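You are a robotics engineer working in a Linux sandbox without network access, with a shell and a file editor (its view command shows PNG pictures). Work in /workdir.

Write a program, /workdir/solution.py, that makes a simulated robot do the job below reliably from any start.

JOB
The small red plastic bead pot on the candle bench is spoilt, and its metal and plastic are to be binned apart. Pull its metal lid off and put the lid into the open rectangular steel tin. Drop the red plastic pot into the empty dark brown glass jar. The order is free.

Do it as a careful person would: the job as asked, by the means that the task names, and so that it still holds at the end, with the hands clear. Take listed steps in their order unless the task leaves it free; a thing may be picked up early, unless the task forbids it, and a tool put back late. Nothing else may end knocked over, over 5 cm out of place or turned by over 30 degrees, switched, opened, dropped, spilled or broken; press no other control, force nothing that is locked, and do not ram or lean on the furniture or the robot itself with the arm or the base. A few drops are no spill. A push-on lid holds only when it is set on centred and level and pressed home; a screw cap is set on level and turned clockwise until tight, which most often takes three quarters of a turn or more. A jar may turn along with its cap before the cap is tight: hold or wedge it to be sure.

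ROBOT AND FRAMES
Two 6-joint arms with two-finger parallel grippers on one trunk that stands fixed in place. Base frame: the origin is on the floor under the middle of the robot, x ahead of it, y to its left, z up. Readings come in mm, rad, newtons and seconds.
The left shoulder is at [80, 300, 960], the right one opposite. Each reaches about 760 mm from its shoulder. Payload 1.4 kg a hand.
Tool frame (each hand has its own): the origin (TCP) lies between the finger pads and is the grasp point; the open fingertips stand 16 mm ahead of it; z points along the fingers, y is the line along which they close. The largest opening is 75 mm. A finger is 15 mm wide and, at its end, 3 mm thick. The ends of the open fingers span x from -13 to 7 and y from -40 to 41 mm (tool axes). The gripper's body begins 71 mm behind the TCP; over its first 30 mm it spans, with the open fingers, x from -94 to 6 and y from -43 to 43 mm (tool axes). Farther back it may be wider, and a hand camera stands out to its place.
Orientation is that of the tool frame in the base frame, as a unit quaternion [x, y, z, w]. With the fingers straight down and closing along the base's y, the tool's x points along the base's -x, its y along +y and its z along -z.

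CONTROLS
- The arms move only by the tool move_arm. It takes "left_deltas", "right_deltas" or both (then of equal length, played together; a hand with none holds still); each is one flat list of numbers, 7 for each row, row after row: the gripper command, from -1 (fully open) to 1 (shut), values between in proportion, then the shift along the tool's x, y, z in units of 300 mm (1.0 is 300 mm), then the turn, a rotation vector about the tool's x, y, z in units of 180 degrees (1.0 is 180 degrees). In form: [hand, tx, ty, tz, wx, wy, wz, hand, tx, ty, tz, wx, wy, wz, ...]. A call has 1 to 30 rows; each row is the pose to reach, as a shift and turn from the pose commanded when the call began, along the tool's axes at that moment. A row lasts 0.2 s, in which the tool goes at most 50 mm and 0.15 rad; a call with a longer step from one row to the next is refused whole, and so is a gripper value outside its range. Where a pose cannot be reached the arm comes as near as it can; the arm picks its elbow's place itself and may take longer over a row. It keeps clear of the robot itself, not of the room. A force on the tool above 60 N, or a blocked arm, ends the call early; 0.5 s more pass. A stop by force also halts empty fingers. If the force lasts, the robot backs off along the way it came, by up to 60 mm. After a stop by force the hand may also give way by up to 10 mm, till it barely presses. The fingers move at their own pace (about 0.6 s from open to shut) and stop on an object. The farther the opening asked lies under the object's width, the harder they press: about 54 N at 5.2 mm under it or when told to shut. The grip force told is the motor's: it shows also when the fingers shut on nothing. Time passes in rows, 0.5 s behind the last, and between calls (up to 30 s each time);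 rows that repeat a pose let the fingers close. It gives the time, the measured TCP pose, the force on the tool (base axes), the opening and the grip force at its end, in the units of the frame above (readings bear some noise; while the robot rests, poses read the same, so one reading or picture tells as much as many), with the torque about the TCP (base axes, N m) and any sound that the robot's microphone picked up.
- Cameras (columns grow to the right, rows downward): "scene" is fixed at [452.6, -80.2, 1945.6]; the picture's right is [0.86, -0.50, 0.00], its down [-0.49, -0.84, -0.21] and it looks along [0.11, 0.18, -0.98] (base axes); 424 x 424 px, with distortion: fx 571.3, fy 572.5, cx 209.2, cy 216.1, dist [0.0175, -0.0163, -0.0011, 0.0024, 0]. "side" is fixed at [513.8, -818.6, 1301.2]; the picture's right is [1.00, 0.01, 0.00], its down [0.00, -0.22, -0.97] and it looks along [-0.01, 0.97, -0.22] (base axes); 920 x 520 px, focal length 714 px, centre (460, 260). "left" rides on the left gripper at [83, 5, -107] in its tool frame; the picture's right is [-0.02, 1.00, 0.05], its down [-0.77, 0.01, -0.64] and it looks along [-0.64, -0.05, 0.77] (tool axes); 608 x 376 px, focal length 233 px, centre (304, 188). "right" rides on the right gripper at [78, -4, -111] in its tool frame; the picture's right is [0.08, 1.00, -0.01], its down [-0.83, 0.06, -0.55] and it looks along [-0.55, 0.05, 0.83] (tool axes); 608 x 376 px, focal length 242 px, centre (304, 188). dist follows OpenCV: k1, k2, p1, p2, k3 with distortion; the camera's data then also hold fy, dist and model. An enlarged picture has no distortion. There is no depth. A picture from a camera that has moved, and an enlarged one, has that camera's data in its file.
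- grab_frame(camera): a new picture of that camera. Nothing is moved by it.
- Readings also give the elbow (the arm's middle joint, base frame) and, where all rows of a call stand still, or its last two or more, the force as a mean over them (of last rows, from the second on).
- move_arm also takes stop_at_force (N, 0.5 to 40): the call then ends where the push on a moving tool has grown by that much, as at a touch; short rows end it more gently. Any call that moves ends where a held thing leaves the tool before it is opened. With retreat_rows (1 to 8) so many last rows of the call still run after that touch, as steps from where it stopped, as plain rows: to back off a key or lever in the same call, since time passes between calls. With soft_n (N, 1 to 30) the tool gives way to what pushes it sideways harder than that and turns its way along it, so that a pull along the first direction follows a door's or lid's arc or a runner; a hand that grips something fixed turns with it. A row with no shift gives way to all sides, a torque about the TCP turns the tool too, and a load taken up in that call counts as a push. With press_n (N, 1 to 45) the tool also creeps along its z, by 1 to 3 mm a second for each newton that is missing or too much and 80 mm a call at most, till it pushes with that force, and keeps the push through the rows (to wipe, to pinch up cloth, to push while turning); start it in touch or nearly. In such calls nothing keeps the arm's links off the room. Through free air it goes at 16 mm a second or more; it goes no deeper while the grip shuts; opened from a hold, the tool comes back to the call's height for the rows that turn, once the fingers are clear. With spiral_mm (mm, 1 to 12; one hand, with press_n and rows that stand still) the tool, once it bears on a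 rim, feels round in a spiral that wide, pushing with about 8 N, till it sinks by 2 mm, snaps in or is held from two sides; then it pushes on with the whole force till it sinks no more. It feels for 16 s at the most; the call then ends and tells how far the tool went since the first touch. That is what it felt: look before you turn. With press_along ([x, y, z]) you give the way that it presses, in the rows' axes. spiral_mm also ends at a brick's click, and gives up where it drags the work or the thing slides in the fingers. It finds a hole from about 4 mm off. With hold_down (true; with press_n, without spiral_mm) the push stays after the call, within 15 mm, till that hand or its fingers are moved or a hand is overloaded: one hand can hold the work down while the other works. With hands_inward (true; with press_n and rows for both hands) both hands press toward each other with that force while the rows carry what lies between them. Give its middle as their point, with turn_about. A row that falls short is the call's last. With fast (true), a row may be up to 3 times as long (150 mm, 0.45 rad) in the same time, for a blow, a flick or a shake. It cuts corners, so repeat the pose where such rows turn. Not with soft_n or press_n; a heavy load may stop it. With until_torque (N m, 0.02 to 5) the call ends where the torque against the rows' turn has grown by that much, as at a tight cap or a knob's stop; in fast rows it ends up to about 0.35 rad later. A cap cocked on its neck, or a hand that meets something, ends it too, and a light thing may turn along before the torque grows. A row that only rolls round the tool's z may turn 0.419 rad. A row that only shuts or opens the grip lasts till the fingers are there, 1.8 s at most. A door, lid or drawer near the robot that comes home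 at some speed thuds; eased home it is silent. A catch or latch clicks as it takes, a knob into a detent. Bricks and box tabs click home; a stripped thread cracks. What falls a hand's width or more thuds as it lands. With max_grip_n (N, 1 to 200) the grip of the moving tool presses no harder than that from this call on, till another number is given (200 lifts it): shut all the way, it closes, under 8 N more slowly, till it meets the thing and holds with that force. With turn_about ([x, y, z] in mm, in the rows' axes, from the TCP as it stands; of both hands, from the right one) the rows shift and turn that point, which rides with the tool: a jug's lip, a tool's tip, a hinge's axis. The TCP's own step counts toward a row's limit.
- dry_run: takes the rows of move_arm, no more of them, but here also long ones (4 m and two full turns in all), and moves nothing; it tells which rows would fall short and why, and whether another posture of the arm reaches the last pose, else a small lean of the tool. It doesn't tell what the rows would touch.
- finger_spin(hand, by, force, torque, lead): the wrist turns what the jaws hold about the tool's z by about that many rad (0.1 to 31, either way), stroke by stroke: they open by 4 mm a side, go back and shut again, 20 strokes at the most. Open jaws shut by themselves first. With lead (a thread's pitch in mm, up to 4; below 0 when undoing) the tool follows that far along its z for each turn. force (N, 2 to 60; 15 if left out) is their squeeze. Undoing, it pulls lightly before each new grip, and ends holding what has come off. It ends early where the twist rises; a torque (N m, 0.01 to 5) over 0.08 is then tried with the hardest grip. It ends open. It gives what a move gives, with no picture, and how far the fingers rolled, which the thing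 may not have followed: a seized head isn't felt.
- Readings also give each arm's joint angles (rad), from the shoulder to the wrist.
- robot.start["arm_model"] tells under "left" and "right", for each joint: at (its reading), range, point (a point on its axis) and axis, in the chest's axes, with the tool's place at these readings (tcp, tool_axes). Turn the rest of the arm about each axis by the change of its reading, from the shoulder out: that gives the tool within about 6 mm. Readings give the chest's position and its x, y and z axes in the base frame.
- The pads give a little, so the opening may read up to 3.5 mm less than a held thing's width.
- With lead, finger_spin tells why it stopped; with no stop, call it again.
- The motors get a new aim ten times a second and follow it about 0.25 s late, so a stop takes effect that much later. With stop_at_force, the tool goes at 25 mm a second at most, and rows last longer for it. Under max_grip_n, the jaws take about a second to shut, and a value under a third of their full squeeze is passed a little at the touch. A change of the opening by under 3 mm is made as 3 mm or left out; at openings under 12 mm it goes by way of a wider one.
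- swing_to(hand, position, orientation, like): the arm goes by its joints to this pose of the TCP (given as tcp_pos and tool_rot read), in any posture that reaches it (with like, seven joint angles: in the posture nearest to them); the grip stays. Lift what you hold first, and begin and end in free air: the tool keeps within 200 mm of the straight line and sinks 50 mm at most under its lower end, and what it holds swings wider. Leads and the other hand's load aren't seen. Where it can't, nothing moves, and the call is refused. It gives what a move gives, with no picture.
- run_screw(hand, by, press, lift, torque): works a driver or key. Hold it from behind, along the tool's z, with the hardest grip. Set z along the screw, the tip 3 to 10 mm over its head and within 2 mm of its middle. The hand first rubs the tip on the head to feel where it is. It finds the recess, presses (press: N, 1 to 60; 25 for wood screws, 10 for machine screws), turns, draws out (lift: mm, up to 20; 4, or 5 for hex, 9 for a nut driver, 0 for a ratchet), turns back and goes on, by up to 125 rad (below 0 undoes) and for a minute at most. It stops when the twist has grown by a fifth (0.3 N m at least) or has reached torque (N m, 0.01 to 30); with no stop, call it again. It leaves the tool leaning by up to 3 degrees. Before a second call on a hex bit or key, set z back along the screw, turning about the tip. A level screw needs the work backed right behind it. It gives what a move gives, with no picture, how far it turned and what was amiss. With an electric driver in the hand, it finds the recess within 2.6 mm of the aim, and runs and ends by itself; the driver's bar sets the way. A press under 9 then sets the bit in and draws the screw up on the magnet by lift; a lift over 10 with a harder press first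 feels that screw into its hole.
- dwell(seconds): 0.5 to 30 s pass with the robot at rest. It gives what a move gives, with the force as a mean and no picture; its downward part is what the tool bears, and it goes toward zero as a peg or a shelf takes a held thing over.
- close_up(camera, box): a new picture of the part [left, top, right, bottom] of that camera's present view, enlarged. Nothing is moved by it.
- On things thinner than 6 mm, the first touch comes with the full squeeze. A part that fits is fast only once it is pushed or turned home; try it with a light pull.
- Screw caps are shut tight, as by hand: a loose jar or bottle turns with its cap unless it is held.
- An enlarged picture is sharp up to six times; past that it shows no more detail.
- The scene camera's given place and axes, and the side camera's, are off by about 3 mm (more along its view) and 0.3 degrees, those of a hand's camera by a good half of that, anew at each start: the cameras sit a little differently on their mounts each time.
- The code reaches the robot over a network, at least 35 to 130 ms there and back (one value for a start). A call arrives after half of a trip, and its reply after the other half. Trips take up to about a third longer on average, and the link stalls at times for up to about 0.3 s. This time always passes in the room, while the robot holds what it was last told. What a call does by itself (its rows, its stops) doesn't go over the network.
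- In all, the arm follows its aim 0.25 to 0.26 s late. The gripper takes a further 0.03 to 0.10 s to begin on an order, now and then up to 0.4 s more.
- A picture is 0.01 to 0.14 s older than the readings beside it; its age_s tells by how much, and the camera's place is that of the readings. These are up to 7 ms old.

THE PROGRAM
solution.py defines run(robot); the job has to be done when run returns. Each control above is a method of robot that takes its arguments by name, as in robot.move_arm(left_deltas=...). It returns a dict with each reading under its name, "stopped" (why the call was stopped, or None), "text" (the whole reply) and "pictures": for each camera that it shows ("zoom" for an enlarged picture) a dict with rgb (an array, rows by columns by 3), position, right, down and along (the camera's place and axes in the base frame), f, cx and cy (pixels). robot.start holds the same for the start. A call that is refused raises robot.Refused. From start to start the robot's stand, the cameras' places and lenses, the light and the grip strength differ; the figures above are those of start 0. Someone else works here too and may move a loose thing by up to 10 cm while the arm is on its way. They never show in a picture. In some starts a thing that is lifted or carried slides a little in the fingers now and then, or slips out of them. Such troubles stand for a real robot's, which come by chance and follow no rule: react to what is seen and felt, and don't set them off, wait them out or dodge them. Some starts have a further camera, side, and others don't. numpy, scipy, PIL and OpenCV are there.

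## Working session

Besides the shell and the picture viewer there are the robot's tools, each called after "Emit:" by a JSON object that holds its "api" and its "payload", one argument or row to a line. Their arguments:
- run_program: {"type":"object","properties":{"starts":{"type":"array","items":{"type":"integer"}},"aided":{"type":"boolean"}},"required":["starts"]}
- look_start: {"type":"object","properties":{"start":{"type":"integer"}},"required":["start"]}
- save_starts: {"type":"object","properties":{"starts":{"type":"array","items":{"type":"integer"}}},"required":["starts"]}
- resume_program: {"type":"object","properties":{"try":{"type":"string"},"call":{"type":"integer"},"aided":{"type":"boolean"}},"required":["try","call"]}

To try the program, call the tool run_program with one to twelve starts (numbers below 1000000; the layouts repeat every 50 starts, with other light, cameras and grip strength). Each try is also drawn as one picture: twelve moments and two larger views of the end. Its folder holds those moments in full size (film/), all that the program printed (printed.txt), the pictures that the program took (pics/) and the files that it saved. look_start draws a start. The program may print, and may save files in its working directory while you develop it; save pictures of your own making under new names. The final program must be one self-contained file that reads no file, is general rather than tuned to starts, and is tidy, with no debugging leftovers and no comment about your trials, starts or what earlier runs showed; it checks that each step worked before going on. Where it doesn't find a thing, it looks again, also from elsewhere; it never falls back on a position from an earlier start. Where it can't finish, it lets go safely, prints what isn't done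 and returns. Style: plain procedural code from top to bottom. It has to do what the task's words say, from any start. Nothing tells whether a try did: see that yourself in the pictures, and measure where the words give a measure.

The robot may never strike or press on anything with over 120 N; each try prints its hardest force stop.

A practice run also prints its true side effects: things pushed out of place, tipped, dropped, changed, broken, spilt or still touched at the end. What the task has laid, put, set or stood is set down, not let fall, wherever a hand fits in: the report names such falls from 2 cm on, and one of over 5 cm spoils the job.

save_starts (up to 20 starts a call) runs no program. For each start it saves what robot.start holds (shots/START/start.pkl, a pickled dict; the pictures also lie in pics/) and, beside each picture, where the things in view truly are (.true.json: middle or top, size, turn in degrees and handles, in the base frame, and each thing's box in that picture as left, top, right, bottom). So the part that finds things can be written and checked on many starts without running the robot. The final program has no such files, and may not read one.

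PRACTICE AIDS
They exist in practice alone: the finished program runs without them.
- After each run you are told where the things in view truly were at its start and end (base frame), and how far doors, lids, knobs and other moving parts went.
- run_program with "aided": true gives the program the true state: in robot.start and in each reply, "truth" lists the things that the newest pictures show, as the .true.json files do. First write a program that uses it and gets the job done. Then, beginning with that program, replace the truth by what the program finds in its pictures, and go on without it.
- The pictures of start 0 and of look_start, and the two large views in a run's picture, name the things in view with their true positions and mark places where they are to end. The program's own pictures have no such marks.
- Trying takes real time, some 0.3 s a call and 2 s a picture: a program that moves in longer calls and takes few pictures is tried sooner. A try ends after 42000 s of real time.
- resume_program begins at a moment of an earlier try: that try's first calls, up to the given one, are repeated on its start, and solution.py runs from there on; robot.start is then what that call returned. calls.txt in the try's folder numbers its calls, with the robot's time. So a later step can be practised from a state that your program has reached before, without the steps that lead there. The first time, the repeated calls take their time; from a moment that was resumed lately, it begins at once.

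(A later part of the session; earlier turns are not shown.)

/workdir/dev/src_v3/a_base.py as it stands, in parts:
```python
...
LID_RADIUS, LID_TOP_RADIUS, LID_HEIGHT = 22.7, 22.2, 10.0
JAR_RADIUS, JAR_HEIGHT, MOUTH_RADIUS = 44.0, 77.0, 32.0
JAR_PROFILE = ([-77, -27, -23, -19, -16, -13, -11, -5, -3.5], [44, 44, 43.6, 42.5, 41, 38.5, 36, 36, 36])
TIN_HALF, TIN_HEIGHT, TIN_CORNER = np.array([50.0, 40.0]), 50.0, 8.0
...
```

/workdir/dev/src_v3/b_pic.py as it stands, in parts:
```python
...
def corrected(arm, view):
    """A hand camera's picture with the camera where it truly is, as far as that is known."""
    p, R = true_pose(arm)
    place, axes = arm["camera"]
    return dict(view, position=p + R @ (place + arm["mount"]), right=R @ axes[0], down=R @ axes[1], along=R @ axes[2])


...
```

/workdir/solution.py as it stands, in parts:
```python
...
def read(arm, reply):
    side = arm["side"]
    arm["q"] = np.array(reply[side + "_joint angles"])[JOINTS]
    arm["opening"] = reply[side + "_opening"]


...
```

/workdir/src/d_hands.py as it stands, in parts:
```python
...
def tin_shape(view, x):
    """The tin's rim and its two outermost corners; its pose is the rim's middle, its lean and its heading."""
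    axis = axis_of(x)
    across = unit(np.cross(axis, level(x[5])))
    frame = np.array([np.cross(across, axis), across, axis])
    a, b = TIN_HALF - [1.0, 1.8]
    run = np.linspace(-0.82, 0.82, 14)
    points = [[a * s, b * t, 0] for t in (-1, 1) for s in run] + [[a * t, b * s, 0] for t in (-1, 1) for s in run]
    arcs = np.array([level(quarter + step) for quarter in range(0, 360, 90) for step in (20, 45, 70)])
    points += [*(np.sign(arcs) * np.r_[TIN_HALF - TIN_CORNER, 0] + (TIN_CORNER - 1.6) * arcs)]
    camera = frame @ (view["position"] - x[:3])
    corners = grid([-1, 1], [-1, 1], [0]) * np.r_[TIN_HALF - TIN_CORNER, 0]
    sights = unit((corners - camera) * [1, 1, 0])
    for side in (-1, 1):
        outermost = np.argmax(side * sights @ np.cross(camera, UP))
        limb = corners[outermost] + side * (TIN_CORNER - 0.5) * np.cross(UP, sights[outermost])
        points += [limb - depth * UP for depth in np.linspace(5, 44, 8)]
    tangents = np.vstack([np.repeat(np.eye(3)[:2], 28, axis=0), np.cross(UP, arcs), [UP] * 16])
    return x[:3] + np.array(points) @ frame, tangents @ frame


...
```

Emit:
{"api": "run_program", "payload": {
  "starts": [39,9,5,27,16,45,0,57],
  "aided": true
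}}

```text
start 39: the program ran to its end; ended at 104 s after 111 calls; force stops 0; side effects: none; picture: runs/022_start39/film.png
truly, at the start (base frame, mm): pot of beads middle [539.0, -211.0, 915.0], turned -6.0 degrees; empty candle jar middle [728.0, -65.0, 933.0], turned -10.0 degrees; bead pot lid middle [539.0, -211.0, 940.0], turned -6.0 degrees; grimy ring middle [532.0, -493.0, 897.0], turned 15.0 degrees; wax mould middle [674.0, -336.0, 920.0], turned -6.0 degrees; wax blocks drawer middle [664.0, -194.0, 679.0], slid to 0.0 (shut 0.0, open 400.0); wax block middle [685.0, 62.0, 916.0], turned -38.0 degrees; wicks drawer middle [729.0, 338.0, 679.0], slid to 0.0 (shut 0.0, open 400.0); wax melter tap middle [798.0, 297.0, 1078.0], turned to 0.0 degrees (shut 0.0, open 90.0)
truly, at the end (base frame, mm): pot of beads middle [725.0, -63.0, 921.0], turned 15.0 degrees; empty candle jar middle [737.0, -66.0, 933.0], turned -12.0 degrees; grimy ring middle [532.0, -493.0, 897.0], turned 15.0 degrees; bead pot lid middle [653.0, -334.0, 904.0], turned -64.0 degrees; wax mould middle [673.0, -337.0, 920.0], turned -6.0 degrees; wax melter tap middle [798.0, 297.0, 1078.0], turned to 0.0 degrees (shut 0.0, open 90.0); wax block middle [685.0, 62.0, 916.0], turned -38.0 degrees; wax melter temperature dial middle [844.0, 259.0, 985.0], turned to 0.0 degrees (shut 0.0, open 180.0); wicks drawer middle [729.0, 338.0, 679.0], slid to 0.0 (shut 0.0, open 400.0); wax blocks drawer middle [664.0, -194.0, 679.0], slid to 0.0 (shut 0.0, open 400.0); wax melter middle [891.0, 314.0, 1030.0], turned -97.0 degrees
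truly, parts that move: wax blocks drawer slides from 0 (shut) to 400 (open) mm: 0 at the start, 0 to 0 on the way, 0 at the end; wicks drawer slides from 0 (shut) to 400 (open) mm: 0 at the start, 0 to 0 on the way, 0 at the end; wax melter tap turns from 0 (shut) to 90 (open) degrees: 0 at the start, 0 to 0 on the way, 0 at the end; ultrasonic cleaner start key slides from 0 (shut) to 2 (open) mm: -0 at the start, -0 to -0 on the way, -0 at the end; wax melter temperature dial turns from 0 (shut) to 180 (open) degrees: 0 at the start, 0 to 0 on the way, 0 at the end; wax melter lid turns from 0 (shut) to 100 (open) degrees: -0 at the start, -0 to -0 on the way, -0 at the end
Done: the lid is in the tin and the pot is in the jar.

start 9: the program ran to its end; ended at 96 s after 104 calls; force stops 0; side effects: none; picture: runs/022_start9/film.png
truly, at the start (base frame, mm): pot of beads middle [555.0, -118.0, 911.0], turned 11.0 degrees; empty candle jar middle [752.0, 19.0, 929.0], turned -17.0 degrees; wax block middle [588.0, 180.0, 912.0], turned -93.0 degrees; bead pot lid middle [555.0, -118.0, 936.0], turned 11.0 degrees; grimy ring middle [593.0, -464.0, 893.0], turned -52.0 degrees; wax mould middle [674.0, -280.0, 916.0], turned 15.0 degrees; wax blocks drawer middle [677.0, -101.0, 675.0], slid to 0.0 (shut 0.0, open 400.0); wicks drawer middle [717.0, 434.0, 675.0], slid to 0.0 (shut 0.0, open 400.0); wax melter tap middle [788.0, 395.0, 1074.0], turned to 0.0 degrees (shut 0.0, open 90.0)
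truly, at the end (base frame, mm): pot of beads middle [760.0, 17.0, 917.0], turned 65.0 degrees; empty candle jar middle [746.0, 22.0, 929.0], turned -18.0 degrees; wax block middle [588.0, 180.0, 912.0], turned -93.0 degrees; grimy ring middle [593.0, -464.0, 893.0], turned -52.0 degrees; wax mould middle [674.0, -283.0, 916.0], turned 17.0 degrees; bead pot lid middle [672.0, -281.0, 900.0], turned -28.0 degrees; wax melter tap middle [788.0, 395.0, 1074.0], turned to 0.0 degrees (shut 0.0, open 90.0); wax melter temperature dial middle [836.0, 360.0, 981.0], turned to 0.0 degrees (shut 0.0, open 180.0); ultrasonic cleaner start key middle [776.0, -518.0, 923.0], slid to -0.0 (shut 0.0, open 2.0); wicks drawer middle [717.0, 434.0, 675.0], slid to 0.0 (shut 0.0, open 400.0); wax melter middle [880.0, 416.0, 1026.0], turned -94.0 degrees
truly, parts that move: wax blocks drawer slides from 0 (shut) to 400 (open) mm: 0 at the start, 0 to 0 on the way, 0 at the end; wicks drawer slides from 0 (shut) to 400 (open) mm: 0 at the start, 0 to 0 on the way, 0 at the end; wax melter tap turns from 0 (shut) to 90 (open) degrees: 0 at the start, 0 to 0 on the way, 0 at the end; ultrasonic cleaner start key slides from 0 (shut) to 2 (open) mm: -0 at the start, -0 to -0 on the way, -0 at the end; wax melter temperature dial turns from 0 (shut) to 180 (open) degrees: 0 at the start, 0 to 0 on the way, 0 at the end; wax melter lid turns from 0 (shut) to 100 (open) degrees: -0 at the start, -0 to -0 on the way, -0 at the end; scent oils drawer slides from 0 (shut) to 400 (open) mm: 0 at the start, 0 to 0 on the way, 0 at the end
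Done: the lid is in the tin and the pot is in the jar.

start 5: the program ran to its end; ended at 154 s after 152 calls; force stops 0; side effects: none; picture: runs/022_start5/film.png
truly, at the start (base frame, mm): pot of beads middle [554.0, -178.0, 918.0], turned -10.0 degrees; empty candle jar middle [741.0, -8.0, 937.0], turned -9.0 degrees; bead pot lid middle [554.0, -178.0, 944.0], turned -10.0 degrees; grimy ring middle [564.0, -481.0, 901.0], turned 47.0 degrees; wax mould middle [692.0, -280.0, 923.0], turned -9.0 degrees; wax block middle [631.0, 52.0, 921.0], turned -85.0 degrees; wicks drawer middle [686.0, 403.0, 683.0], slid to 0.0 (shut 0.0, open 400.0); wax blocks drawer middle [672.0, -134.0, 683.0], slid to 0.0 (shut 0.0, open 400.0); wax melter tap middle [759.0, 368.0, 1082.0], turned to 0.0 degrees (shut 0.0, open 90.0)
truly, at the end (base frame, mm): pot of beads middle [739.0, 8.0, 924.0], turned 117.0 degrees; empty candle jar middle [736.0, -5.0, 937.0], turned -6.0 degrees; grimy ring middle [564.0, -481.0, 901.0], turned 47.0 degrees; bead pot lid middle [680.0, -282.0, 907.0], turned -74.0 degrees; wax mould middle [690.0, -283.0, 923.0], turned -7.0 degrees; wax melter tap middle [759.0, 368.0, 1082.0], turned to 0.0 degrees (shut 0.0, open 90.0); wax block middle [631.0, 52.0, 921.0], turned -85.0 degrees; wicks drawer middle [686.0, 403.0, 683.0], slid to 0.0 (shut 0.0, open 400.0); ultrasonic cleaner start key middle [791.0, -545.0, 930.0], slid to -0.0 (shut 0.0, open 2.0); wax melter middle [850.0, 394.0, 1033.0], turned -92.0 degrees
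truly, parts that move: wicks drawer slides from 0 (shut) to 400 (open) mm: 0 at the start, 0 to 0 on the way, 0 at the end; wax blocks drawer slides from 0 (shut) to 400 (open) mm: 0 at the start, 0 to 0 on the way, 0 at the end; wax melter tap turns from 0 (shut) to 90 (open) degrees: 0 at the start, 0 to 0 on the way, 0 at the end; ultrasonic cleaner start key slides from 0 (shut) to 2 (open) mm: -0 at the start, -0 to -0 on the way, -0 at the end; wax melter temperature dial turns from 0 (shut) to 180 (open) degrees: 0 at the start, 0 to 0 on the way, 0 at the end; wax melter lid turns from 0 (shut) to 100 (open) degrees: -0 at the start, -0 to -0 on the way, -0 at the end
stopped in row 2 (right hand): the held ! pull! Done: the lid is in the tin and the pot is in the jar.

start 27: the program ran to its end; ended at 99 s after 101 calls; force stops 0; side effects: none; picture: runs/022_start27/film.png
truly, at the start (base frame, mm): pot of beads middle [524.0, -215.0, 914.0], turned 0.0 degrees; empty candle jar middle [721.0, -61.0, 933.0], turned -7.0 degrees; bead pot lid middle [524.0, -215.0, 939.0], turned 0.0 degrees; grimy ring middle [543.0, -485.0, 897.0], turned -32.0 degrees; wax mould middle [649.0, -369.0, 919.0], turned 9.0 degrees; wax block middle [591.0, 69.0, 917.0], turned -68.0 degrees; wax blocks drawer middle [655.0, -193.0, 679.0], slid to 0.0 (shut 0.0, open 400.0); wicks drawer middle [720.0, 340.0, 679.0], slid to 0.0 (shut 0.0, open 400.0); wax melter tap middle [790.0, 298.0, 1078.0], turned to 0.0 degrees (shut 0.0, open 90.0)
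truly, at the end (base frame, mm): pot of beads middle [731.0, -55.0, 920.0], turned -1.0 degrees; empty candle jar middle [723.0, -64.0, 933.0], turned -7.0 degrees; grimy ring middle [543.0, -485.0, 897.0], turned -32.0 degrees; bead pot lid middle [629.0, -371.0, 903.0], turned -40.0 degrees; wax mould middle [649.0, -369.0, 919.0], turned 9.0 degrees; wax block middle [591.0, 69.0, 917.0], turned -68.0 degrees; wax melter tap middle [790.0, 298.0, 1078.0], turned to 0.0 degrees (shut 0.0, open 90.0); wax melter temperature dial middle [835.0, 260.0, 984.0], turned to 0.0 degrees (shut 0.0, open 180.0); wicks drawer middle [720.0, 340.0, 679.0], slid to 0.0 (shut 0.0, open 400.0); wax blocks drawer middle [655.0, -193.0, 679.0], slid to 0.0 (shut 0.0, open 400.0); wax melter middle [882.0, 315.0, 1029.0], turned -97.0 degrees; ultrasonic cleaner start key middle [735.0, -614.0, 926.0], slid to -0.0 (shut 0.0, open 2.0)
truly, parts that move: wax blocks drawer slides from 0 (shut) to 400 (open) mm: 0 at the start, 0 to 0 on the way, 0 at the end; wicks drawer slides from 0 (shut) to 400 (open) mm: 0 at the start, 0 to 0 on the way, 0 at the end; wax melter tap turns from 0 (shut) to 90 (open) degrees: 0 at the start, 0 to 0 on the way, 0 at the end; ultrasonic cleaner start key slides from 0 (shut) to 2 (open) mm: -0 at the start, -0 to -0 on the way, -0 at the end; wax melter temperature dial turns from 0 (shut) to 180 (open) degrees: 0 at the start, 0 to 0 on the way, 0 at the end; wax melter lid turns from 0 (shut) to 100 (open) degrees: -0 at the start, -0 to -0 on the way, -0 at the end; scent oils drawer slides from 0 (shut) to 400 (open) mm: 0 at the start, 0 to 0 on the way, 0 at the end
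Done: the lid is in the tin and the pot is in the jar.

start 16: the program ran to its end; ended at 101 s after 114 calls; force stops 0; side effects: none; picture: runs/022_start16/film.png
truly, at the start (base frame, mm): pot of beads middle [556.0, -139.0, 929.0], turned -8.0 degrees; empty candle jar middle [722.0, 35.0, 948.0], turned -7.0 degrees; grimy ring middle [616.0, -366.0, 912.0], turned -2.0 degrees; bead pot lid middle [556.0, -139.0, 954.0], turned -8.0 degrees; wax block middle [630.0, 95.0, 931.0], turned -107.0 degrees; wax mould middle [726.0, -289.0, 934.0], turned -17.0 degrees; wicks drawer middle [658.0, 437.0, 694.0], slid to 0.0 (shut 0.0, open 400.0); wax blocks drawer middle [682.0, -99.0, 694.0], slid to 0.0 (shut 0.0, open 400.0); wax melter tap middle [734.0, 407.0, 1093.0], turned to 0.0 degrees (shut 0.0, open 90.0)
truly, at the end (base frame, mm): pot of beads middle [719.0, 46.0, 937.0], turned 79.0 degrees; empty candle jar middle [716.0, 38.0, 948.0], turned -7.0 degrees; grimy ring middle [616.0, -366.0, 912.0], turned -2.0 degrees; bead pot lid middle [720.0, -290.0, 918.0], turned -82.0 degrees; wax mould middle [724.0, -291.0, 934.0], turned -15.0 degrees; wax melter tap middle [734.0, 407.0, 1093.0], turned to 0.0 degrees (shut 0.0, open 90.0); wax block middle [630.0, 95.0, 931.0], turned -107.0 degrees; ultrasonic cleaner start key middle [831.0, -501.0, 941.0], slid to -0.0 (shut 0.0, open 2.0); wax melter middle [822.0, 439.0, 1044.0], turned -87.0 degrees
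truly, parts that move: wicks drawer slides from 0 (shut) to 400 (open) mm: 0 at the start, 0 to 0 on the way, 0 at the end; wax blocks drawer slides from 0 (shut) to 400 (open) mm: 0 at the start, 0 to 0 on the way, 0 at the end; wax melter tap turns from 0 (shut) to 90 (open) degrees: 0 at the start, 0 to 0 on the way, 0 at the end; ultrasonic cleaner start key slides from 0 (shut) to 2 (open) mm: -0 at the start, -0 to -0 on the way, -0 at the end; wax melter temperature dial turns from 0 (shut) to 180 (open) degrees: 0 at the start, 0 to 0 on the way, 0 at the end; scent oils drawer slides from 0 (shut) to 400 (open) mm: 0 at the start, 0 to 0 on the way, 0 at the end
Done: the lid is in the tin and the pot is in the jar.

start 45: the program ran to its end; ended at 99 s after 97 calls; force stops 0; side effects: none; picture: runs/022_start45/film.png
truly, at the start (base frame, mm): pot of beads middle [523.0, -157.0, 916.0], turned -19.0 degrees; empty candle jar middle [708.0, -10.0, 934.0], turned 0.0 degrees; bead pot lid middle [523.0, -157.0, 941.0], turned -19.0 degrees; wax mould middle [667.0, -298.0, 921.0], turned 10.0 degrees; grimy ring middle [629.0, -459.0, 898.0], turned 39.0 degrees; wax block middle [576.0, 68.0, 918.0], turned -123.0 degrees; wicks drawer middle [665.0, 401.0, 680.0], slid to 0.0 (shut 0.0, open 400.0); wax blocks drawer middle [639.0, -135.0, 680.0], slid to 0.0 (shut 0.0, open 400.0); wax melter tap middle [737.0, 365.0, 1079.0], turned to 0.0 degrees (shut 0.0, open 90.0); ultrasonic cleaner start key middle [749.0, -549.0, 928.0], slid to -0.0 (shut 0.0, open 2.0)
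truly, at the end (base frame, mm): pot of beads middle [695.0, -4.0, 924.0], turned 55.0 degrees; empty candle jar middle [705.0, -8.0, 934.0], turned -1.0 degrees; bead pot lid middle [660.0, -295.0, 905.0], turned -62.0 degrees; wax mould middle [666.0, -297.0, 921.0], turned 9.0 degrees; grimy ring middle [629.0, -459.0, 898.0], turned 39.0 degrees; wax melter tap middle [737.0, 365.0, 1079.0], turned to 0.0 degrees (shut 0.0, open 90.0); wax block middle [576.0, 68.0, 918.0], turned -123.0 degrees; wax melter temperature dial middle [785.0, 331.0, 986.0], turned to 0.0 degrees (shut 0.0, open 180.0); wicks drawer middle [665.0, 401.0, 680.0], slid to 0.0 (shut 0.0, open 400.0); ultrasonic cleaner start key middle [749.0, -549.0, 928.0], slid to -0.0 (shut 0.0, open 2.0); wax melter middle [828.0, 389.0, 1031.0], turned -93.0 degrees
truly, parts that move: wicks drawer slides from 0 (shut) to 400 (open) mm: 0 at the start, 0 to 0 on the way, 0 at the end; wax blocks drawer slides from 0 (shut) to 400 (open) mm: 0 at the start, 0 to 0 on the way, 0 at the end; wax melter tap turns from 0 (shut) to 90 (open) degrees: 0 at the start, 0 to 0 on the way, 0 at the end; ultrasonic cleaner start key slides from 0 (shut) to 2 (open) mm: -0 at the start, -0 to -0 on the way, -0 at the end; wax melter temperature dial turns from 0 (shut) to 180 (open) degrees: 0 at the start, 0 to 0 on the way, 0 at the end
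Done: the lid is in the tin and the pot is in the jar.

start 0: the program ran to its end; ended at 103 s after 109 calls; force stops 0; side effects: none; picture: runs/022_start0/film.png
truly, at the start (base frame, mm): pot of beads middle [568.0, -41.0, 920.0], turned -8.0 degrees; empty candle jar middle [729.0, 160.0, 938.0], turned -5.0 degrees; wax block middle [540.0, 300.0, 922.0], turned -21.0 degrees; grimy ring middle [691.0, -292.0, 902.0], turned 35.0 degrees; bead pot lid middle [568.0, -41.0, 945.0], turned -8.0 degrees; wax mould middle [729.0, -140.0, 925.0], turned -12.0 degrees; wicks drawer middle [623.0, 549.0, 684.0], slid to 0.0 (shut 0.0, open 400.0); wax melter temperature dial middle [753.0, 497.0, 990.0], turned to 0.0 degrees (shut 0.0, open 180.0); wax melter tap middle [700.0, 523.0, 1083.0], turned to 0.0 degrees (shut 0.0, open 90.0); scent oils drawer middle [730.0, -519.0, 684.0], slid to 0.0 (shut 0.0, open 400.0); wax blocks drawer middle [677.0, 15.0, 684.0], slid to 0.0 (shut 0.0, open 400.0)
truly, at the end (base frame, mm): pot of beads middle [735.0, 158.0, 926.0], turned 6.0 degrees; empty candle jar middle [725.0, 161.0, 938.0], turned -5.0 degrees; wax block middle [540.0, 300.0, 922.0], turned -21.0 degrees; grimy ring middle [691.0, -292.0, 902.0], turned 35.0 degrees; bead pot lid middle [713.0, -139.0, 909.0], turned -83.0 degrees; wax mould middle [729.0, -140.0, 925.0], turned -12.0 degrees; wax melter tap middle [700.0, 523.0, 1083.0], turned to 0.0 degrees (shut 0.0, open 90.0); wax melter temperature dial middle [753.0, 497.0, 990.0], turned to 0.0 degrees (shut 0.0, open 180.0); ultrasonic cleaner start key middle [847.0, -378.0, 932.0], slid to -0.0 (shut 0.0, open 2.0); tarnished bangle middle [684.0, -676.0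, 905.0], turned 6.0 degrees
truly, parts that move: wicks drawer slides from 0 (shut) to 400 (open) mm: 0 at the start, 0 to 0 on the way, 0 at the end; wax melter temperature dial turns from 0 (shut) to 180 (open) degrees: 0 at the start, 0 to 0 on the way, 0 at the end; wax melter tap turns from 0 (shut) to 90 (open) degrees: 0 at the start, 0 to 0 on the way, 0 at the end; scent oils drawer slides from 0 (shut) to 400 (open) mm: 0 at the start, 0 to 0 on the way, 0 at the end; wax blocks drawer slides from 0 (shut) to 400 (open) mm: 0 at the start, 0 to 0 on the way, 0 at the end; ultrasonic cleaner start key slides from 0 (shut) to 2 (open) mm: -0 at the start, -0 to -0 on the way, -0 at the end; wax melter lid turns from 0 (shut) to 100 (open) degrees: -0 at the start, -0 to -0 on the way, -0 at the end
Done: the lid is in the tin and the pot is in the jar.

start 57: the program ran to its end; ended at 94 s after 105 calls; force stops 0; side effects: none; picture: runs/022_start57/film.png
truly, at the start (base frame, mm): pot of beads middle [511.0, -96.0, 912.0], turned 4.0 degrees; empty candle jar middle [670.0, 76.0, 930.0], turned 6.0 degrees; wax block middle [612.0, 222.0, 913.0], turned -81.0 degrees; bead pot lid middle [511.0, -96.0, 937.0], turned 4.0 degrees; wax mould middle [675.0, -224.0, 917.0], turned 21.0 degrees; wicks drawer middle [609.0, 475.0, 676.0], slid to 0.0 (shut 0.0, open 400.0); wax blocks drawer middle [630.0, -61.0, 676.0], slid to 0.0 (shut 0.0, open 400.0); ultrasonic cleaner start key middle [777.0, -464.0, 924.0], slid to -0.0 (shut 0.0, open 2.0); scent oils drawer middle [651.0, -598.0, 676.0], slid to 0.0 (shut 0.0, open 400.0)
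truly, at the end (base frame, mm): pot of beads middle [646.0, 77.0, 918.0], turned 121.0 degrees; empty candle jar middle [662.0, 79.0, 930.0], turned 6.0 degrees; grimy ring middle [641.0, -353.0, 894.0], turned -30.0 degrees; wax block middle [612.0, 222.0, 913.0], turned -81.0 degrees; bead pot lid middle [656.0, -233.0, 901.0], turned -51.0 degrees; wax mould middle [674.0, -224.0, 917.0], turned 21.0 degrees; wax melter temperature dial middle [736.0, 415.0, 982.0], turned to 0.0 degrees (shut 0.0, open 180.0); ultrasonic cleaner start key middle [777.0, -464.0, 924.0], slid to -0.0 (shut 0.0, open 2.0)
truly, parts that move: wicks drawer slides from 0 (shut) to 400 (open) mm: 0 at the start, 0 to 0 on the way, 0 at the end; wax blocks drawer slides from 0 (shut) to 400 (open) mm: 0 at the start, 0 to 0 on the way, 0 at the end; ultrasonic cleaner start key slides from 0 (shut) to 2 (open) mm: -0 at the start, -0 to -0 on the way, -0 at the end; scent oils drawer slides from 0 (shut) to 400 (open) mm: 0 at the start, 0 to 0 on the way, 0 at the end; wax melter tap turns from 0 (shut) to 90 (open) degrees: 0 at the start, 0 to 0 on the way, 0 at the end; wax melter temperature dial turns from 0 (shut) to 180 (open) degrees: 0 at the start, 0 to 0 on the way, 0 at the end
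Done: the lid is in the tin and the pot is in the jar.
```

```bash
cd /workdir && cat dev/log.sh; for s in 39 9 5 27 16 45 0 57; do echo "== $s"; grep -n "see_load\|see_jar\|pot-jar" runs/022_start$s/out.txt | cut -c1-170; done
```

```text
# usage: log.sh run from to
sed -e 's/ F \[[^]]*\]//; s/-> True at/~/; s/-> None//; s/\.0 / /g; s/\. / /g; s/\.\]/]/g; s/\[ /[/g; s/ \]/]/g; s/ right/ R/; s/ left/ L/; s/\/r-*0//g' /workdir/runs/$1/out.txt | grep -v ' learn ' | sed -E 's/([0-9]{2,})\.[0-9] /\1 /g; s/([0-9]{2,})\.[0-9]\]/\1]/g' | awk -v a=${2:-0} -v b=${3:-9999} '{if($1 ~ /^[0-9]+$/) n=$1; if(n>=a && n<=b) print}'
== 39
60:   pot-jar [-186. -147.  -18.] lid-tin [-134.  -45.   68.]
70:72 t64 see_jar left [729.8 -67.3 965.8] 40 -> [730.4 -66.6 964.8 -0.5 0.3] None
73:74 t64 see_jar right [729.8 -67.3 965.8] 54 0.30 -> [741.2 -56.5 953. -1.7 8.3] None
74:76 t64 see_load left -> True [12.3 0. 9.4]
77:79 t69 see_load left -> True [23.1 0. 9.4]
81:84 t72 see_load left -> True [23.1 0. 9.4]
83:   pot-jar [ -2.   4. 115.] lid-tin [-135.  -44.   68.]
101:   pot-jar [-12.   3. -12.] lid-tin [-20.   3.   1.]
== 9
59:   pot-jar [-198. -136.  -18.] lid-tin [-114.   -9.   62.]
68:71 t62 see_jar left [747.4 21.8 967.4] 40 -> [750.2 25.1 967.7 0.8 -0.6] None
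71:73 t62 see_jar right [747.4 21.8 967.4] 54 0.30 -> [755.4 37.5 938.1 6.7 8.4] None
72:75 t62 see_load left -> True [19.8 0. 8.5]
75:77 t66 see_load left -> True [19.8 0. 8.5]
77:   pot-jar [-2.  2. 98.] lid-tin [-114.  -10.   66.]
95:   pot-jar [ 14.  -5. -12.] lid-tin [-2. -4.  1.]
== 5
57:   pot-jar [-187. -168.  -17.] lid-tin [-139.  104.   22.]
62:   pot-jar [-186. -168.  -19.] lid-tin [-137.  104.   21.]
67:   pot-jar [-186. -168.  -19.] lid-tin [-137.  104.   21.]
115:117 t119 see_jar left [741.4 -3.5 980.2] 40 -> [741. -0.1 978.4 -0.7 -0.9] None
118:119 t119 see_jar right [741.4 -3.5 980.2] 54 0.30 -> [757.2 17.6 951.9 4.7 6.9] None
119:121 t119 see_load left -> True [-9.8 0. 8.1]
122:123 t123 see_load left -> True [-11. 0. 8.1]
124:   pot-jar [ -2.   2. 124.] lid-tin [-123.  -66.   68.]
141:   pot-jar [  3.  13. -13.] lid-tin [-11.  -2.   2.]
== 27
61:63 t61 see_jar left [723.6 -61.7 962.9] 40 -> [722.1 -63.6 959.2 1. -1.6] None
64:65 t61 see_jar right [723.6 -61.7 962.9] 54 0.30 -> [717.2 -50.3 952.9 2.8 4.8] None
65:67 t61 see_load left -> True [-8.9 0. 8.4]
68:71 t67 see_load left -> True [-9.7 0. 8.4]
70:   pot-jar [ -3.  -1. 135.] lid-tin [-118.  -19.   67.]
88:   pot-jar [  8.   9. -13.] lid-tin [-20.  -2.   3.]
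== 16
70:74 t62 see_jar left [718.7 36.4 987. ] 40 -> [719.9 40. 984. 2.7 0.3] None
73:76 t62 see_jar right [718.7 36.4 987. ] 54 0.30 -> [729.5 73.3 960.7 4.1 14.2] None
74:78 t62 see_load left -> True [-8.7 0. 8.1]
77:80 t66 see_load left -> True [-8.7 0. 8.1]
81:83 t67 see_load left -> True [-9. 0. 8.1]
83:   pot-jar [ 1.  0. 85.] lid-tin [-134.  -13.   62.]
102:   pot-jar [  3.   8. -11.] lid-tin [-6. -1.  6.]
== 45
60:63 t63 see_jar left [717.1 -10.8 975.8] 40 -> [717. -8.4 974. 1.1 0.1] None
63:65 t63 see_jar right [717.1 -10.8 975.8] 54 0.30 -> [720. 14.2 961.1 1.2 5.5] None
64:67 t63 see_load left -> True [-7.9 0. 8.5]
67:69 t67 see_load left -> False [-7.9 0. 8.5]
68:   pot-jar [ 0. -2. 97.] lid-tin [-140.  -29.   63.]
85:   pot-jar [-10.   4. -10.] lid-tin [-7.  2.  5.]
== 0
57:   pot-jar [-154. -207.  -18.] lid-tin [-135.  -52.   62.]
67:72 t66 see_jar left [734.6 164.3 973.6] 40 -> [733.1 176.1 969.6 -0. 0.4] None
70:74 t66 see_jar right [734.6 164.3 973.6] 54 0.30 -> [748. 189.3 946.3 4.8 12.5] None
71:76 t66 see_load left -> True [23.5 0. 8.6]
74:79 t70 see_load left -> True [23.5 0. 8.6]
76:   pot-jar [-1.  4. 87.] lid-tin [-135.  -52.   65.]
94:   pot-jar [ 10.  -3. -12.] lid-tin [-13.   0.  21.]
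== 57
61:64 t57 see_jar left [670.9 74.9 968.7] 40 -> [671.9 66.8 967.8 3.4 0.2] None
64:66 t57 see_jar right [670.9 74.9 968.7] 54 0.30 -> [688. 97.2 956.2 1.3 7.7] None
65:68 t57 see_load left -> True [-8.3 0. 8.4]
68:71 t62 see_load left -> True [-3.1 0. 8.4]
72:75 t64 see_load left -> True [-3.1 0. 8.4]
74:   pot-jar [-1.  2. 83.] lid-tin [-142.  -30.   65.]
91:   pot-jar [-16.  -2. -12.] lid-tin [-21.  -7.  10.]
```

```bash
cd /workdir && cat dev/inject.py; cut -c1-160 runs/022_start5/out.txt | sed -n 1,200p | grep -n -B12 -A25 "stopped in row" | cut -c1-170
```

```text
# ---- dev only: emulated mishaps
def _after(name,n,act):
    f=globals()[name];c=[0]
    def g(*a,**k):
        r=f(*a,**k);c[0]+=1
        if c[0]==n: print('INJECT after',name);act(*a)
        return r
    globals()[name]=g
def _lose(arm,*a): arm['width']=62;play([(arm,[arm['aim']]*2)]);arm['width']=0;play([(arm,[arm['aim']]*2)])
def _shift(behind,dy):
    def act(right,bench):
        m=face_pot(right,bench);grip_lid(right,m,outward(right,m)+10);rise(right,bench,115)
        set_down(right,bench,place(bench,behind,m[1]+dy,45))
    return act
def _low(l,r,b):
    go(r,place(b,70,b['station'][1]-170,100),20,35)
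    p,R=true_pose(l);grip(l,60);move(l,np.r_[p[:2],b['height']+39],R,6);grip(l,0)
_run0=run
def run(robot):
    k=SCEN.get(round(robot.start['pictures']['scene']['position'][0].item(),1),'');print('SCEN',k)
    for c in k:
        if c=='A': _after('face_tin',1,_lose)
        if c=='a': _after('face_jar',1,lambda l,r,b:_lose(r))
        if c=='B': _after('face_jar',1,_lose)
        if c=='N': globals()['find_lid']=lambda *a:None
        if c=='T': _after('face_jar',1,lambda l,r,b:b['tin'].__iadd__([-40,85,0,0,0,0]))
        if c=='J': _after('take_apart',1,lambda l,r,b:(b['jar'].__iadd__([-60,70,0]),globals().__setitem__('find_jar',lambda *a:None)))
        if c=='S': _after('take_apart',1,_low)
        if c=='D': _after('find_tin',1,_shift(145,0))
        if c=='E': _after('find_tin',1,_shift(50,-95))
        if c=='F': _after('find_tin',1,_shift(110,75))
    _run0(robot)
40-39 t36 move left [ 438.2 -109.2 1011.7] h-28/t74/r0 25 -> True at [-0.4 0.2 1.5] h-28/t74/r-0 open 66.0
41-41 t36 see_pot left [ 556.1 -173.2 923.2] 55 -> [ 552.7 -184.5 943.6 -3.7 3.7] None
42-41 t36 learn left [ 552.7 -184.5 943.6 -3.7 3.7] [ 556.1 -173.2 923.2] -> None [-0.5 0.8 0.1 2.2 0.3 0.6 2.7 -0.1 2.2]
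43-42 t38 move left [ 472.6 -127.9 997.7] h-28/t79/r0 25 -> True at [-0.5 1.8 -2. ] h-29/t79/r0 open 66.0
44-44 t38 see_pot left [ 556.1 -173.2 923.2] 18 -> [ 555.5 -171.4 922.1 -0.6 1.1] None
45-44 t38 learn left [ 555.5 -171.4 922.1 -0.6 1.1] [ 556.1 -173.2 923.2] -> None [-0.5 0.4 -0.2 3.2 0.2 0.6 4.5 -1.9 1.4]
46-45 t40 move left [ 491. -137.9 928.2] h-28/t87/r0 12 -> True at [-1.2 1.6 -3.6] h-28/t87/r0 open 66.0
47-46 t42 move left [ 526.2 -157. 919.2] h-28/t87/r0 10 -> True at [ 0. -0.5 1. ] h-28/t87/r0 open 66.0
48-47 t43 move left [ 548.2 -168.9 914.2] h-28/t87/r0 8 -> True at [1.5 1. 1.6] h-28/t87/r-0 open 66.0
49-47 t43 settle left [ 548.2 -168.9 914.2] h-28/t87/r0 2.50 8 -> True at [1.5 1. 1.6] h-28/t87/r-0 open 66.0
50-49 t45 grip left 0 -> None at [ 548.1 -170.3 914. ] h-29/t87/r-0 open 43.2 pot [-10.6 3.1 7. ] lid [-35.6 3. 5.7]
51-49 t45 grip_pot left [ 556.1 -173.2 923.2] -28.50 -> True 
52:   !! 52 stopped in row 2 (right hand): the held thing left the tool; the commanded pose is now the measured one
53-53 t50 anchor left -> None 
54-54 t51 anchor right -> None 
55-55 t52 move right [ 560.2 -174.6 1013.2] h56/t38/r0 12 -> True at [ 0.5 -0.5 1. ] h56/t38/r-0 open 0.0
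56-55 t52 pull left right {} -> False 
57-   pot-jar [-187. -168.  -17.] lid-tin [-139.  104.   22.]
58-58 t53 grip left 66 -> None at [ 548.7 -171.8 916. ] h-29/t89/r-1 open 66.0 pot [-7.4 4.5 7. ] lid [-33.4 4.1 6.7]
59-59 t55 move left [ 487.2 -138.4 926. ] -> True at [ 0.2 -0.7 -0.2] h-29/t89/r-1 open 66.0
60-60 t58 move left [ 487.4 -139.1 1018.2] h-29/t89/r0 12 -> True at [-0.2 0.5 -0.9] h-30/t89/r-0 open 66.0
61-61 t62 move left [ 460.3 331.2 1023.2] h-0/t35/r0 25 -> True at [ 0.1 -0.9 -1.9] h-0/t35/r0 open 66.0
62-   pot-jar [-186. -168.  -19.] lid-tin [-137.  104.   21.]
63-64 t64 grip right 75.00 -> None at [ 560.4 -175.1 1014.1] h56/t38/r-0 open 74.9 pot [55.2 5.5 72.2] lid [39.1 5.3 51.8]
64-65 t68 move right [ 443.1 -328.4 1023.2] h-0/t35/r0 25 -> True at [-1.3 0.3 2. ] h0/t35/r0 open 74.9
65-INJECT after take_apart
66-66 t70 move right [ 562.6 -346.1 1003.2] h20/t35/r0 25 -> True at [ 0.9 -0.2 0.5] h20/t35/r-0 open 74.9
67-   pot-jar [-186. -168.  -19.] lid-tin [-137.  104.   21.]
68-69 t71 grip left 60 -> None at [ 460.6 330.3 1021.2] h-0/t35/r0 open 60.1 pot [ -26.5 -501.1 136.8] lid [ -41.2 -501. 115.3]
69-70 t75 move left [460.5 330.3 942.2] h-0/t35/r0 6 -> True at [1. 1.3 1.3] h-0/t35/r-0 open 60.1
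70-71 t77 grip left 0 -> None at [461.8 332.2 941.3] h-0/t35/r-0 open 0.0 pot [ -68.5 -503.2 70.7] lid [ -83.3 -503.2 49.4]
71-72 t77 see_red_patch {} {} -> None 
72-74 t77 see_ring . [ 561. -174. 953.2] 22.20 20 . 0.65 0.01 -> [ 556.8 -171.7 953.2] None
73-75 t80 move right [ 442.1 -252. 1008.2] h35/t40/r0 25 -> True at [ 0.9 -1.2 1.1] h35/t40/r0 open 74.9
74-76 t80 see_ring . [ 556.8 -171.7 953.2] 22.20 4 . 0.55 -> [ 556.8 -171.6 953.2] None
75-78 t80 see_pot right [ 556.8 -171.7 923.2] 55 -> [ 556.7 -173.1 922.5 -0.5 0.2] None
76-78 t80 learn right [ 556.7 -173.1 922.5 -0.5 0.2] [ 556.8 -171.7 923.2] -> None [ 0.1 2.1 -2. 3.2 -0.8 -2.2 8.9 2.1 8.1]
77-78 t80 face_pot right {} -> [ 556.8 -171.7 923.2] 
```

```bash
cd /workdir && sh dev/log.sh 022_start5 20 39 | cut -c1-170; echo; sh dev/log.sh 022_start5 78 112 | cut -c1-170
```

```text
21 t14 see_ring  [552 -174 953] 22.20 20  0.65 0.01 -> [556 -173 953] None
22 t20 move R [441 -253 1008] h35/t40 25 ~ [0.6 -0.5 2.7] h35/t40 open 74.9
23 t20 see_ring  [556 -173 953] 22.20 4  0.55 -> [555 -173 953] None
25 t20 see_pot R [556 -173 923] 55 -> [555 -173 922 -0 -0.3] None
25 t20 face_pot R {} -> [556 -173 923] 
26 t24 move R [539 -198 1003] h56/t35 25 ~ [0.4 0.5 1] h56/t35 open 74.9
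26 t24 settle R [539 -198 1003] h56/t35 5 25 ~ [0.4 0.5 1] h56/t35 open 74.9
28 t24 see_pot R [556 -173 923] 18 -> [553 -168 921 1.1 0.5] None
29 t25 move R [553 -177 980] h56/t35 15 ~ [-2.7 0.5 -4.6] h57/t35/r1 open 74.9
30 t26 settle R [553 -177 980] h56/t35 3 15 ~ [0.4 0.2 -2.5] h57/t35 open 74.9
32 t26 see_pot R [556 -173 923] 18 -> [556 -172 924 -0.2 -0.6] None
33 t28 move R [553 -177 958] h56/t35 10 ~ [0.2 0.6 -2.7] h56/t35/r1 open 74.9
34 t29 settle R [553 -177 958] h56/t35 2 10 ~ [-0.3 0 1.3] h56/t35 open 74.9
36 t29 see_pot R [556 -173 923] 18 -> [556 -172 923 -0.1 -0.4] None
38 t31 grip R 0  at [552 -178 964] h56/t35 open 44 pot [19 0.5 36] lid [4.3 0.5 15]
38 t31 grip_lid R [556 -173 923] 56.50 -> True 
39 t36 move L [438 -109 1011] h-28/t74 25 ~ [-0.4 0.2 1.5] h-28/t74 open 66.0

78 t80 see_pot R [556 -171 923] 55 -> [556 -173 922 -0.5 0.2] None
78 t80 face_pot R {} -> [556 -171 923] 
79 t83 move R [540 -196 1003] h56/t35 25 ~ [0.8 1.3 -0.7] h56/t35 open 74.9
79 t83 settle R [540 -196 1003] h56/t35 5 25 ~ [0.8 1.3 -0.7] h56/t35 open 74.9
81 t83 see_pot R [556 -171 923] 18 -> [556 -173 923 0.4 0.1] None
82 t84 move R [554 -175 980] h56/t35 15 ~ [0.3 -0.5 -0.1] h57/t35 open 74.9
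82 t84 settle R [554 -175 980] h56/t35 3 15 ~ [0.3 -0.5 -0.1] h57/t35 open 74.9
84 t84 see_pot R [556 -171 923] 18 -> [556 -170 922 0.1 -0.4] None
85 t86 move R [554 -175 958] h56/t35 10 ~ [-0.6 -0.2 -1.5] h57/t35 open 74.9
85 t86 settle R [554 -175 958] h56/t35 2 10 ~ [-0.6 -0.2 -1.5] h57/t35 open 74.9
87 t86 see_pot R [556 -171 923] 18 -> [557 -170 923 -0.4 -0.5] None
88 t87 move R [554 -175 958] h56/t35 12 ~ [-1.3 -0.5 1.4] h56/t35 open 74.9
88 t87 settle R [554 -175 958] h56/t35 2 ~ [-1.3 -0.5 1.4] h56/t35 open 74.9
90 t90 grip R 0  at [553 -176 960] h56/t35 open 44 pot [17 0.7 33] lid [2.1 0.6 12]
90 t90 grip_lid R [556 -171 923] 56.50 -> True 
91 t94 move L [438 -107 1011] h-28/t74 25 ~ [-0.1 -0.6 0.7] h-28/t74 open 66.0
93 t94 see_pot L [556 -171 923] 55 -> [555 -171 923 -1.6 0.9] None
94 t96 move L [473 -126 997] h-28/t79 25 ~ [0.3 1.8 1] h-29/t79 open 66.0
96 t96 see_pot L [556 -171 923] 18 -> [558 -171 923 0.8 -0.4] None
97 t98 move L [491 -136 928] h-28/t87 12 ~ [0.2 -0.4 0.9] h-29/t87 open 66.0
98 t100 move L [526 -155 919] h-28/t87 10 ~ [0.1 0.7 0.6] h-28/t87 open 66.0
99 t102 move L [548 -167 914] h-28/t87 8 ~ [0.5 -0.1 1.8] h-28/t87 open 66.0
99 t102 settle L [548 -167 914] h-28/t87 2.50 8 ~ [0.5 -0.1 1.8] h-28/t87 open 66.0
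101 t104 grip L 0  at [548 -170 914] h-29/t87 open 42 pot [-10 4.5 5.8] lid [-35 4.4 4.4]
101 t104 grip_pot L [556 -171 923] -28.50 -> True 
   !! 104 heard: pop
107 t110 move R [561 -170 1013] h57/t39 12 ~ [-1 -0.6 -0.1] h57/t39 open 44.6
107 t110 pull L R {} -> True 
109 t110 see_ring  [738 0 980] 32.00 20  0.55 0.01 -> [741 -3.5 980] None
110 t113 move R [562 -346 1003] h24/t35 25 ~ [3.6 -1.1 3.3] h24/t36/r-1 open 44.6
111 t116 move L [550 -170 1018] h-29/t88 12 ~ [0.9 2.7 -10] h-29/t87 open 42.9
112 t117 move L [550 -167 1018] h-29/t87 12 ~ [-0.8 0.3 -5.6] h-29/t86 open 42.9
```

```bash
cd /workdir && sh dev/log.sh 022_start27 58 76 | cut -c1-170; echo; sh dev/log.sh 022_start45 60 72 | cut -c1-170; echo;  sh dev/log.sh 022_start0 92 110 | cut -c1-170
```

```text
58 t59 move L [518 -211 1000] h-34/t87 12 ~ [0.9 0.5 -5.2] h-34/t86 open 42.9
59 t61 move L [597 -80 1007] h-37/t60 25 ~ [0.5 0.6 -6.4] h-37/t59 open 42.9
61 t61 see_ring  [723 -63 962] 32.00 20  0.55 0.01 -> [723 -61 962] None
63 t61 see_jar L [723 -61 962] 40 -> [722 -63 959 1 -1.6] None
63 t61 face_jar L R {} -> [723 -61 962] 
65 t61 see_jar R [723 -61 962] 54 0.30 -> [717 -50 952 2.8 4.8] None
67 t61 see_load L -> True [-8.9 0 8.4]
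68 t65 move L [716 -57 1053] h-29/t90 20 ~ [-1.6 0.6 3.7] h-29/t91 open 42.9
70 t67 settle L [716 -57 1053] h-29/t90 2.50 20 ~ [-0.5 0.3 -2.3] h-29/t91 open 42.9
71 t67 see_load L -> True [-9.7 0 8.4]
72 t67 see_ring  [721 -60 1081] 21.00 14  0.40 -> [720 -62 1081] None
   pot-jar [-3  -1 135] lid-tin [-118  -19   67]
   !! 75 heard: thud
76 t69 grip L 62  at [715 -58 1051] h-29/t91 open 61 pot [139 10 11] lid [72 -377 -1.1]
76 t69 drop_pot L R {} [723 -61 962]  

61 t63 see_ring  [717 -12 975] 32.00 20  0.55 0.01 -> [717 -10 975] None
63 t63 see_jar L [717 -10 975] 40 -> [717 -8.4 974 1.1 0.1] None
63 t63 face_jar L R {} -> [717 -10 975] 
65 t63 see_jar R [717 -10 975] 54 0.30 -> [720 14 961 1.2 5.5] None
67 t63 see_load L -> True [-7.9 0 8.5]
68 t67 move L [707 -6.3 1030] h-25/t72 20 ~ [-1.6 0.5 -1] h-25/t71 open 42.6
68 t67 settle L [707 -6.3 1030] h-25/t72 2.50 20 ~ [-1.6 0.5 -1] h-25/t71 open 42.6
69 t67 see_load L -> False [-7.9 0 8.5]
   pot-jar [0 -2 97] lid-tin [-140  -29   63]
   !! 72 heard: thud

92 t80 close_fit R {}  [746 -134 938] 18 [-15 -12 -9.9 -6.9 -3.9 74 77 80 83 86] -> ([733 -136 942 1.8 1.5 -12], 0.91) 
92 t80 face_tin R {} 90 80 -> True 
93 t83 move R [682 -124 1018] h-12/t59 25 ~ [-0.3 -1 1.9] h-12/t59 open 44.7
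95 t83 close_fit R {}  [734 -139 941] 18 [-18 -15 -12 -9 -6 72 75 78 81 84] -> ([733 -139 941 1.6 0.9 -12], 0.87) 
95 t83 face_tin R {} 30 55 -> True 
96 t86 move R [710 -134 976] h-12/t61 13.50 ~ [-2.8 2.1 -1] h-12/t61 open 44.7
97 t88 move R [710 -134 959] h-12/t59 9.25 ~ [1.6 1.8 -1.3] h-12/t60 open 44.7
98 t89 move R [710 -134 949] h-12/t59 6.75 ~ [0.3 -0.3 -0.8] h-12/t59 open 44.7
99 t90 move R [710 -134 942] h-12/t59 5.00 ~ [0.9 -1.3 7.7] h-13/t59 open 44.7
   pot-jar [10  -3 -12] lid-tin [-13   0  21]
102 t92 grip R 51  at [711 -134 950] h-12/t59 open 50 pot [43 295 -17] lid [35 0.9 27]
104 t94 grip R 0  at [711 -134 949] h-12/t59 open 0 pot [42 296 -17] lid [34 1.1 27]
105 t96 move R [711 -134 996] h-12/t63 12 ~ [0.5 0.9 -4.1] h-13/t63 open 0.0
106 t98 move R [652 -121 1043] h-12/t59 25 ~ [0.9 -1.3 -5.6] h-12/t59 open 0.0
108 t98 close_fit R {}  [735 -137 942] 18 [-18 -15 -12 -9.4 -6.4 71 74 77 80 83] -> ([729 -137 944 2.2 0.8 -12], 0.88) 
108 t98 face_tin R {} 60 80 -> True 
108 t98 put_lid R {} -> True 
109 t103 move R [488 -331 1016] h-0/t35 25 ~ [3.3 -1.4 3] h-0/t35 open 0.0
Done: the lid is in the tin and the pot is in the jar.
```

```bash
cd /workdir && for d in runs/01[6-9]_* runs/02*; do [ -f $d/out.txt ] && echo "$d $(grep -B1 'heard: thud' $d/out.txt | grep pot-jar | head -1 | cut -c1-32) $(grep -A1 'heard: thud' $d/out.txt | grep 'grip left' | grep -o 'h-*[0-9]*/t[0-9]*' | head -1)"; done
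```

```text
runs/016_start11    pot-jar [  2.   2. 123.] lid- h-23/t84
runs/016_start14  
runs/016_start16    pot-jar [ 1. -1. 87.] lid-tin h-23/t70
runs/016_start27    pot-jar [ -1.  -2. 133.] lid- h-30/t91
runs/017_start0    pot-jar [ 3.  3. 89.] lid-tin h-12/t69
runs/017_start12    pot-jar [  2.   2. 115.] lid- h-29/t80
runs/017_start21    pot-jar [ 3.  4. 95.] lid-tin h-28/t72
runs/017_start23    pot-jar [ 0. -1. 92.] lid-tin h-16/t68
runs/017_start3    pot-jar [-1. -3. 94.] lid-tin h-26/t69
runs/017_start35    pot-jar [ 4.  1. 90.] lid-tin h-15/t70
runs/017_start47    pot-jar [ 3. -4. 96.] lid-tin h-19/t72
runs/017_start5    pot-jar [  1.   3. 119.] lid- h-24/t83
runs/018_start1    pot-jar [ 1. -2. 89.] lid-tin h-23/t68
runs/018_start14    pot-jar [ -9.   4. -10.] lid- 
runs/018_start2    pot-jar [  2.   2. 126.] lid- h-21/t84
runs/018_start4    pot-jar [ 2.  1. 93.] lid-tin h-22/t72
runs/018_start6    pot-jar [ 3. -1. 86.] lid-tin h-20/t68
runs/018_start7    pot-jar [ 5. -3. 85.] lid-tin h-21/t67
runs/018_start8    pot-jar [-2.  1. 91.] lid-tin h-18/t68
runs/019_start1    pot-jar [ 2.  0. 89.] lid-tin h-23/t68
runs/019_start2  
runs/019_start4  
runs/019_start6    pot-jar [ 7.  1. 90.] lid-tin h-19/t70
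runs/019_start7    pot-jar [ 9. -2. 83.] lid-tin h-20/t68
runs/019_start8    pot-jar [-2.  0. 93.] lid-tin h-19/t67
runs/020_start15  
runs/020_start17  
runs/020_start25  
runs/020_start41    pot-jar [-4.  1. 90.] lid-tin h-20/t69
runs/020_start45    pot-jar [ 5. -3. 99.] lid-tin h-26/t74
runs/020_start56  
runs/021_start10    pot-jar [  1.  -7. 109.] lid- h-23/t75
runs/021_start19  
runs/021_start39  
runs/021_start53    pot-jar [  1.  -1. 108.] lid- h-23/t75
runs/021_start57  
runs/021_start9    pot-jar [ -1.   1. 121.] lid- h-22/t81
runs/022_start0    pot-jar [-1.  4. 87.] lid-tin h-12/t69
runs/022_start16    pot-jar [ 1.  0. 85.] lid-tin h-22/t68
runs/022_start27    pot-jar [ -3.  -1. 135.] lid- h-29/t91
runs/022_start39    pot-jar [ -2.   4. 115.] lid- h-29/t91
runs/022_start45    pot-jar [ 0. -2. 97.] lid-tin h-25/t71
runs/022_start5    pot-jar [ -2.   2. 124.] lid- h-24/t82
runs/022_start57  
runs/022_start9    pot-jar [-2.  2. 98.] lid-tin h-22/t84
```

```bash
cd /workdir && rm -rf dev/src_v4 && cp -r src dev/src_v4 && cat src/*.py > solution.py && grep -n "DEV\|tr(" solution.py; python - <<'E'
import ast,collections,builtins
s=open('solution.py').read();t=ast.parse(s)
loads=collections.Counter(n.id for n in ast.walk(t) if isinstance(n,ast.Name) and isinstance(n.ctx,ast.Load))
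top=set()
for n in t.body:
    if isinstance(n,ast.FunctionDef): top.add(n.name)
    elif isinstance(n,ast.Assign): top|={m.id for m in ast.walk(n) if isinstance(m,ast.Name) and isinstance(m.ctx,ast.Store)}
    elif isinstance(n,(ast.Import,ast.ImportFrom)): top|={a.asname or a.name for a in n.names}
print('unused top',[n for n in top if not loads[n]])
for f in t.body:
    if isinstance(f,ast.FunctionDef):
        st={m.id for m in ast.walk(f) if isinstance(m,ast.Name) and isinstance(m.ctx,ast.Store)}|{a.arg for a in ast.walk(f) if isinstance(a,ast.arg)}
        ld={m.id for m in ast.walk(f) if isinstance(m,ast.Name) and isinstance(m.ctx,ast.Load)}
        if st-ld-{'_'}: print('unused',f.name,st-ld-{'_'})
        if ld-st-top-set(dir(builtins)): print('undefined',f.name,ld-st-top-set(dir(builtins)))
        if st&top: print('shadows',f.name,st&top)
print(max(len(l) for l in s.splitlines()),len(s.splitlines()))
E
```

```text
unused top ['JAR_RADIUS']
shadows corrected {'place'}
shadows see_round {'sight'}
shadows see_load {'sight'}
shadows tin_shape {'run'}
shadows see_red_patch {'sight'}
132 1177
```

```bash
cd /workdir && python - <<'E'
import re
def sub(f,a,b,n=None):
    s=open(f).read();assert a in s,(f,a);s=s.replace(a,b);open(f,'w').write(s)
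sub('src/a_base.py','JAR_RADIUS, JAR_HEIGHT, MOUTH_RADIUS = 44.0, 77.0, 32.0','JAR_HEIGHT, MOUTH_RADIUS = 77.0, 32.0')
sub('src/a_base.py','[44, 44, 43.6, 42.5, 41, 38.5, 36, 36, 36])','[44, 44, 43.6, 42.5, 41, 38.5, 36, 36, 36])  # heights, radii')
sub('src/b_pic.py','place, axes = arm["camera"]','offset, axes = arm["camera"]')
sub('src/b_pic.py','(place + arm["mount"])','(offset + arm["mount"])')
sub('src/d_hands.py','run = np.linspace(-0.82','spots = np.linspace(-0.82')
sub('src/d_hands.py','for s in run]','for s in spots]')
s=open('src/e_job.py').read();s=re.sub(r'(?<![\w])sight\(','check_pot(',s);open('src/e_job.py','w').write(s)
E
grep -n "sight" dev/*.py dev/*.sh | head -5; cat src/*.py > solution.py; grep -n "check_pot" solution.py; python -c "import solution"; awk 'length>128{print FILENAME": "FNR": "length}' src/*.py
```

```text
828:def check_pot(arm, middle, spread):
848:            if see_ring(robot, top, LID_TOP_RADIUS, 4, detail, 0.55) is not None and check_pot(right, middle, 55):
870:        if not (settle(right, grasp + offset, R, within, 5 * within) and check_pot(right, middle, 18)):
884:        if not (go(left, p, heading, tilt) and check_pot(left, middle, spread)):
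src/a_base.py: 88: 129
src/d_hands.py: 149: 132
```

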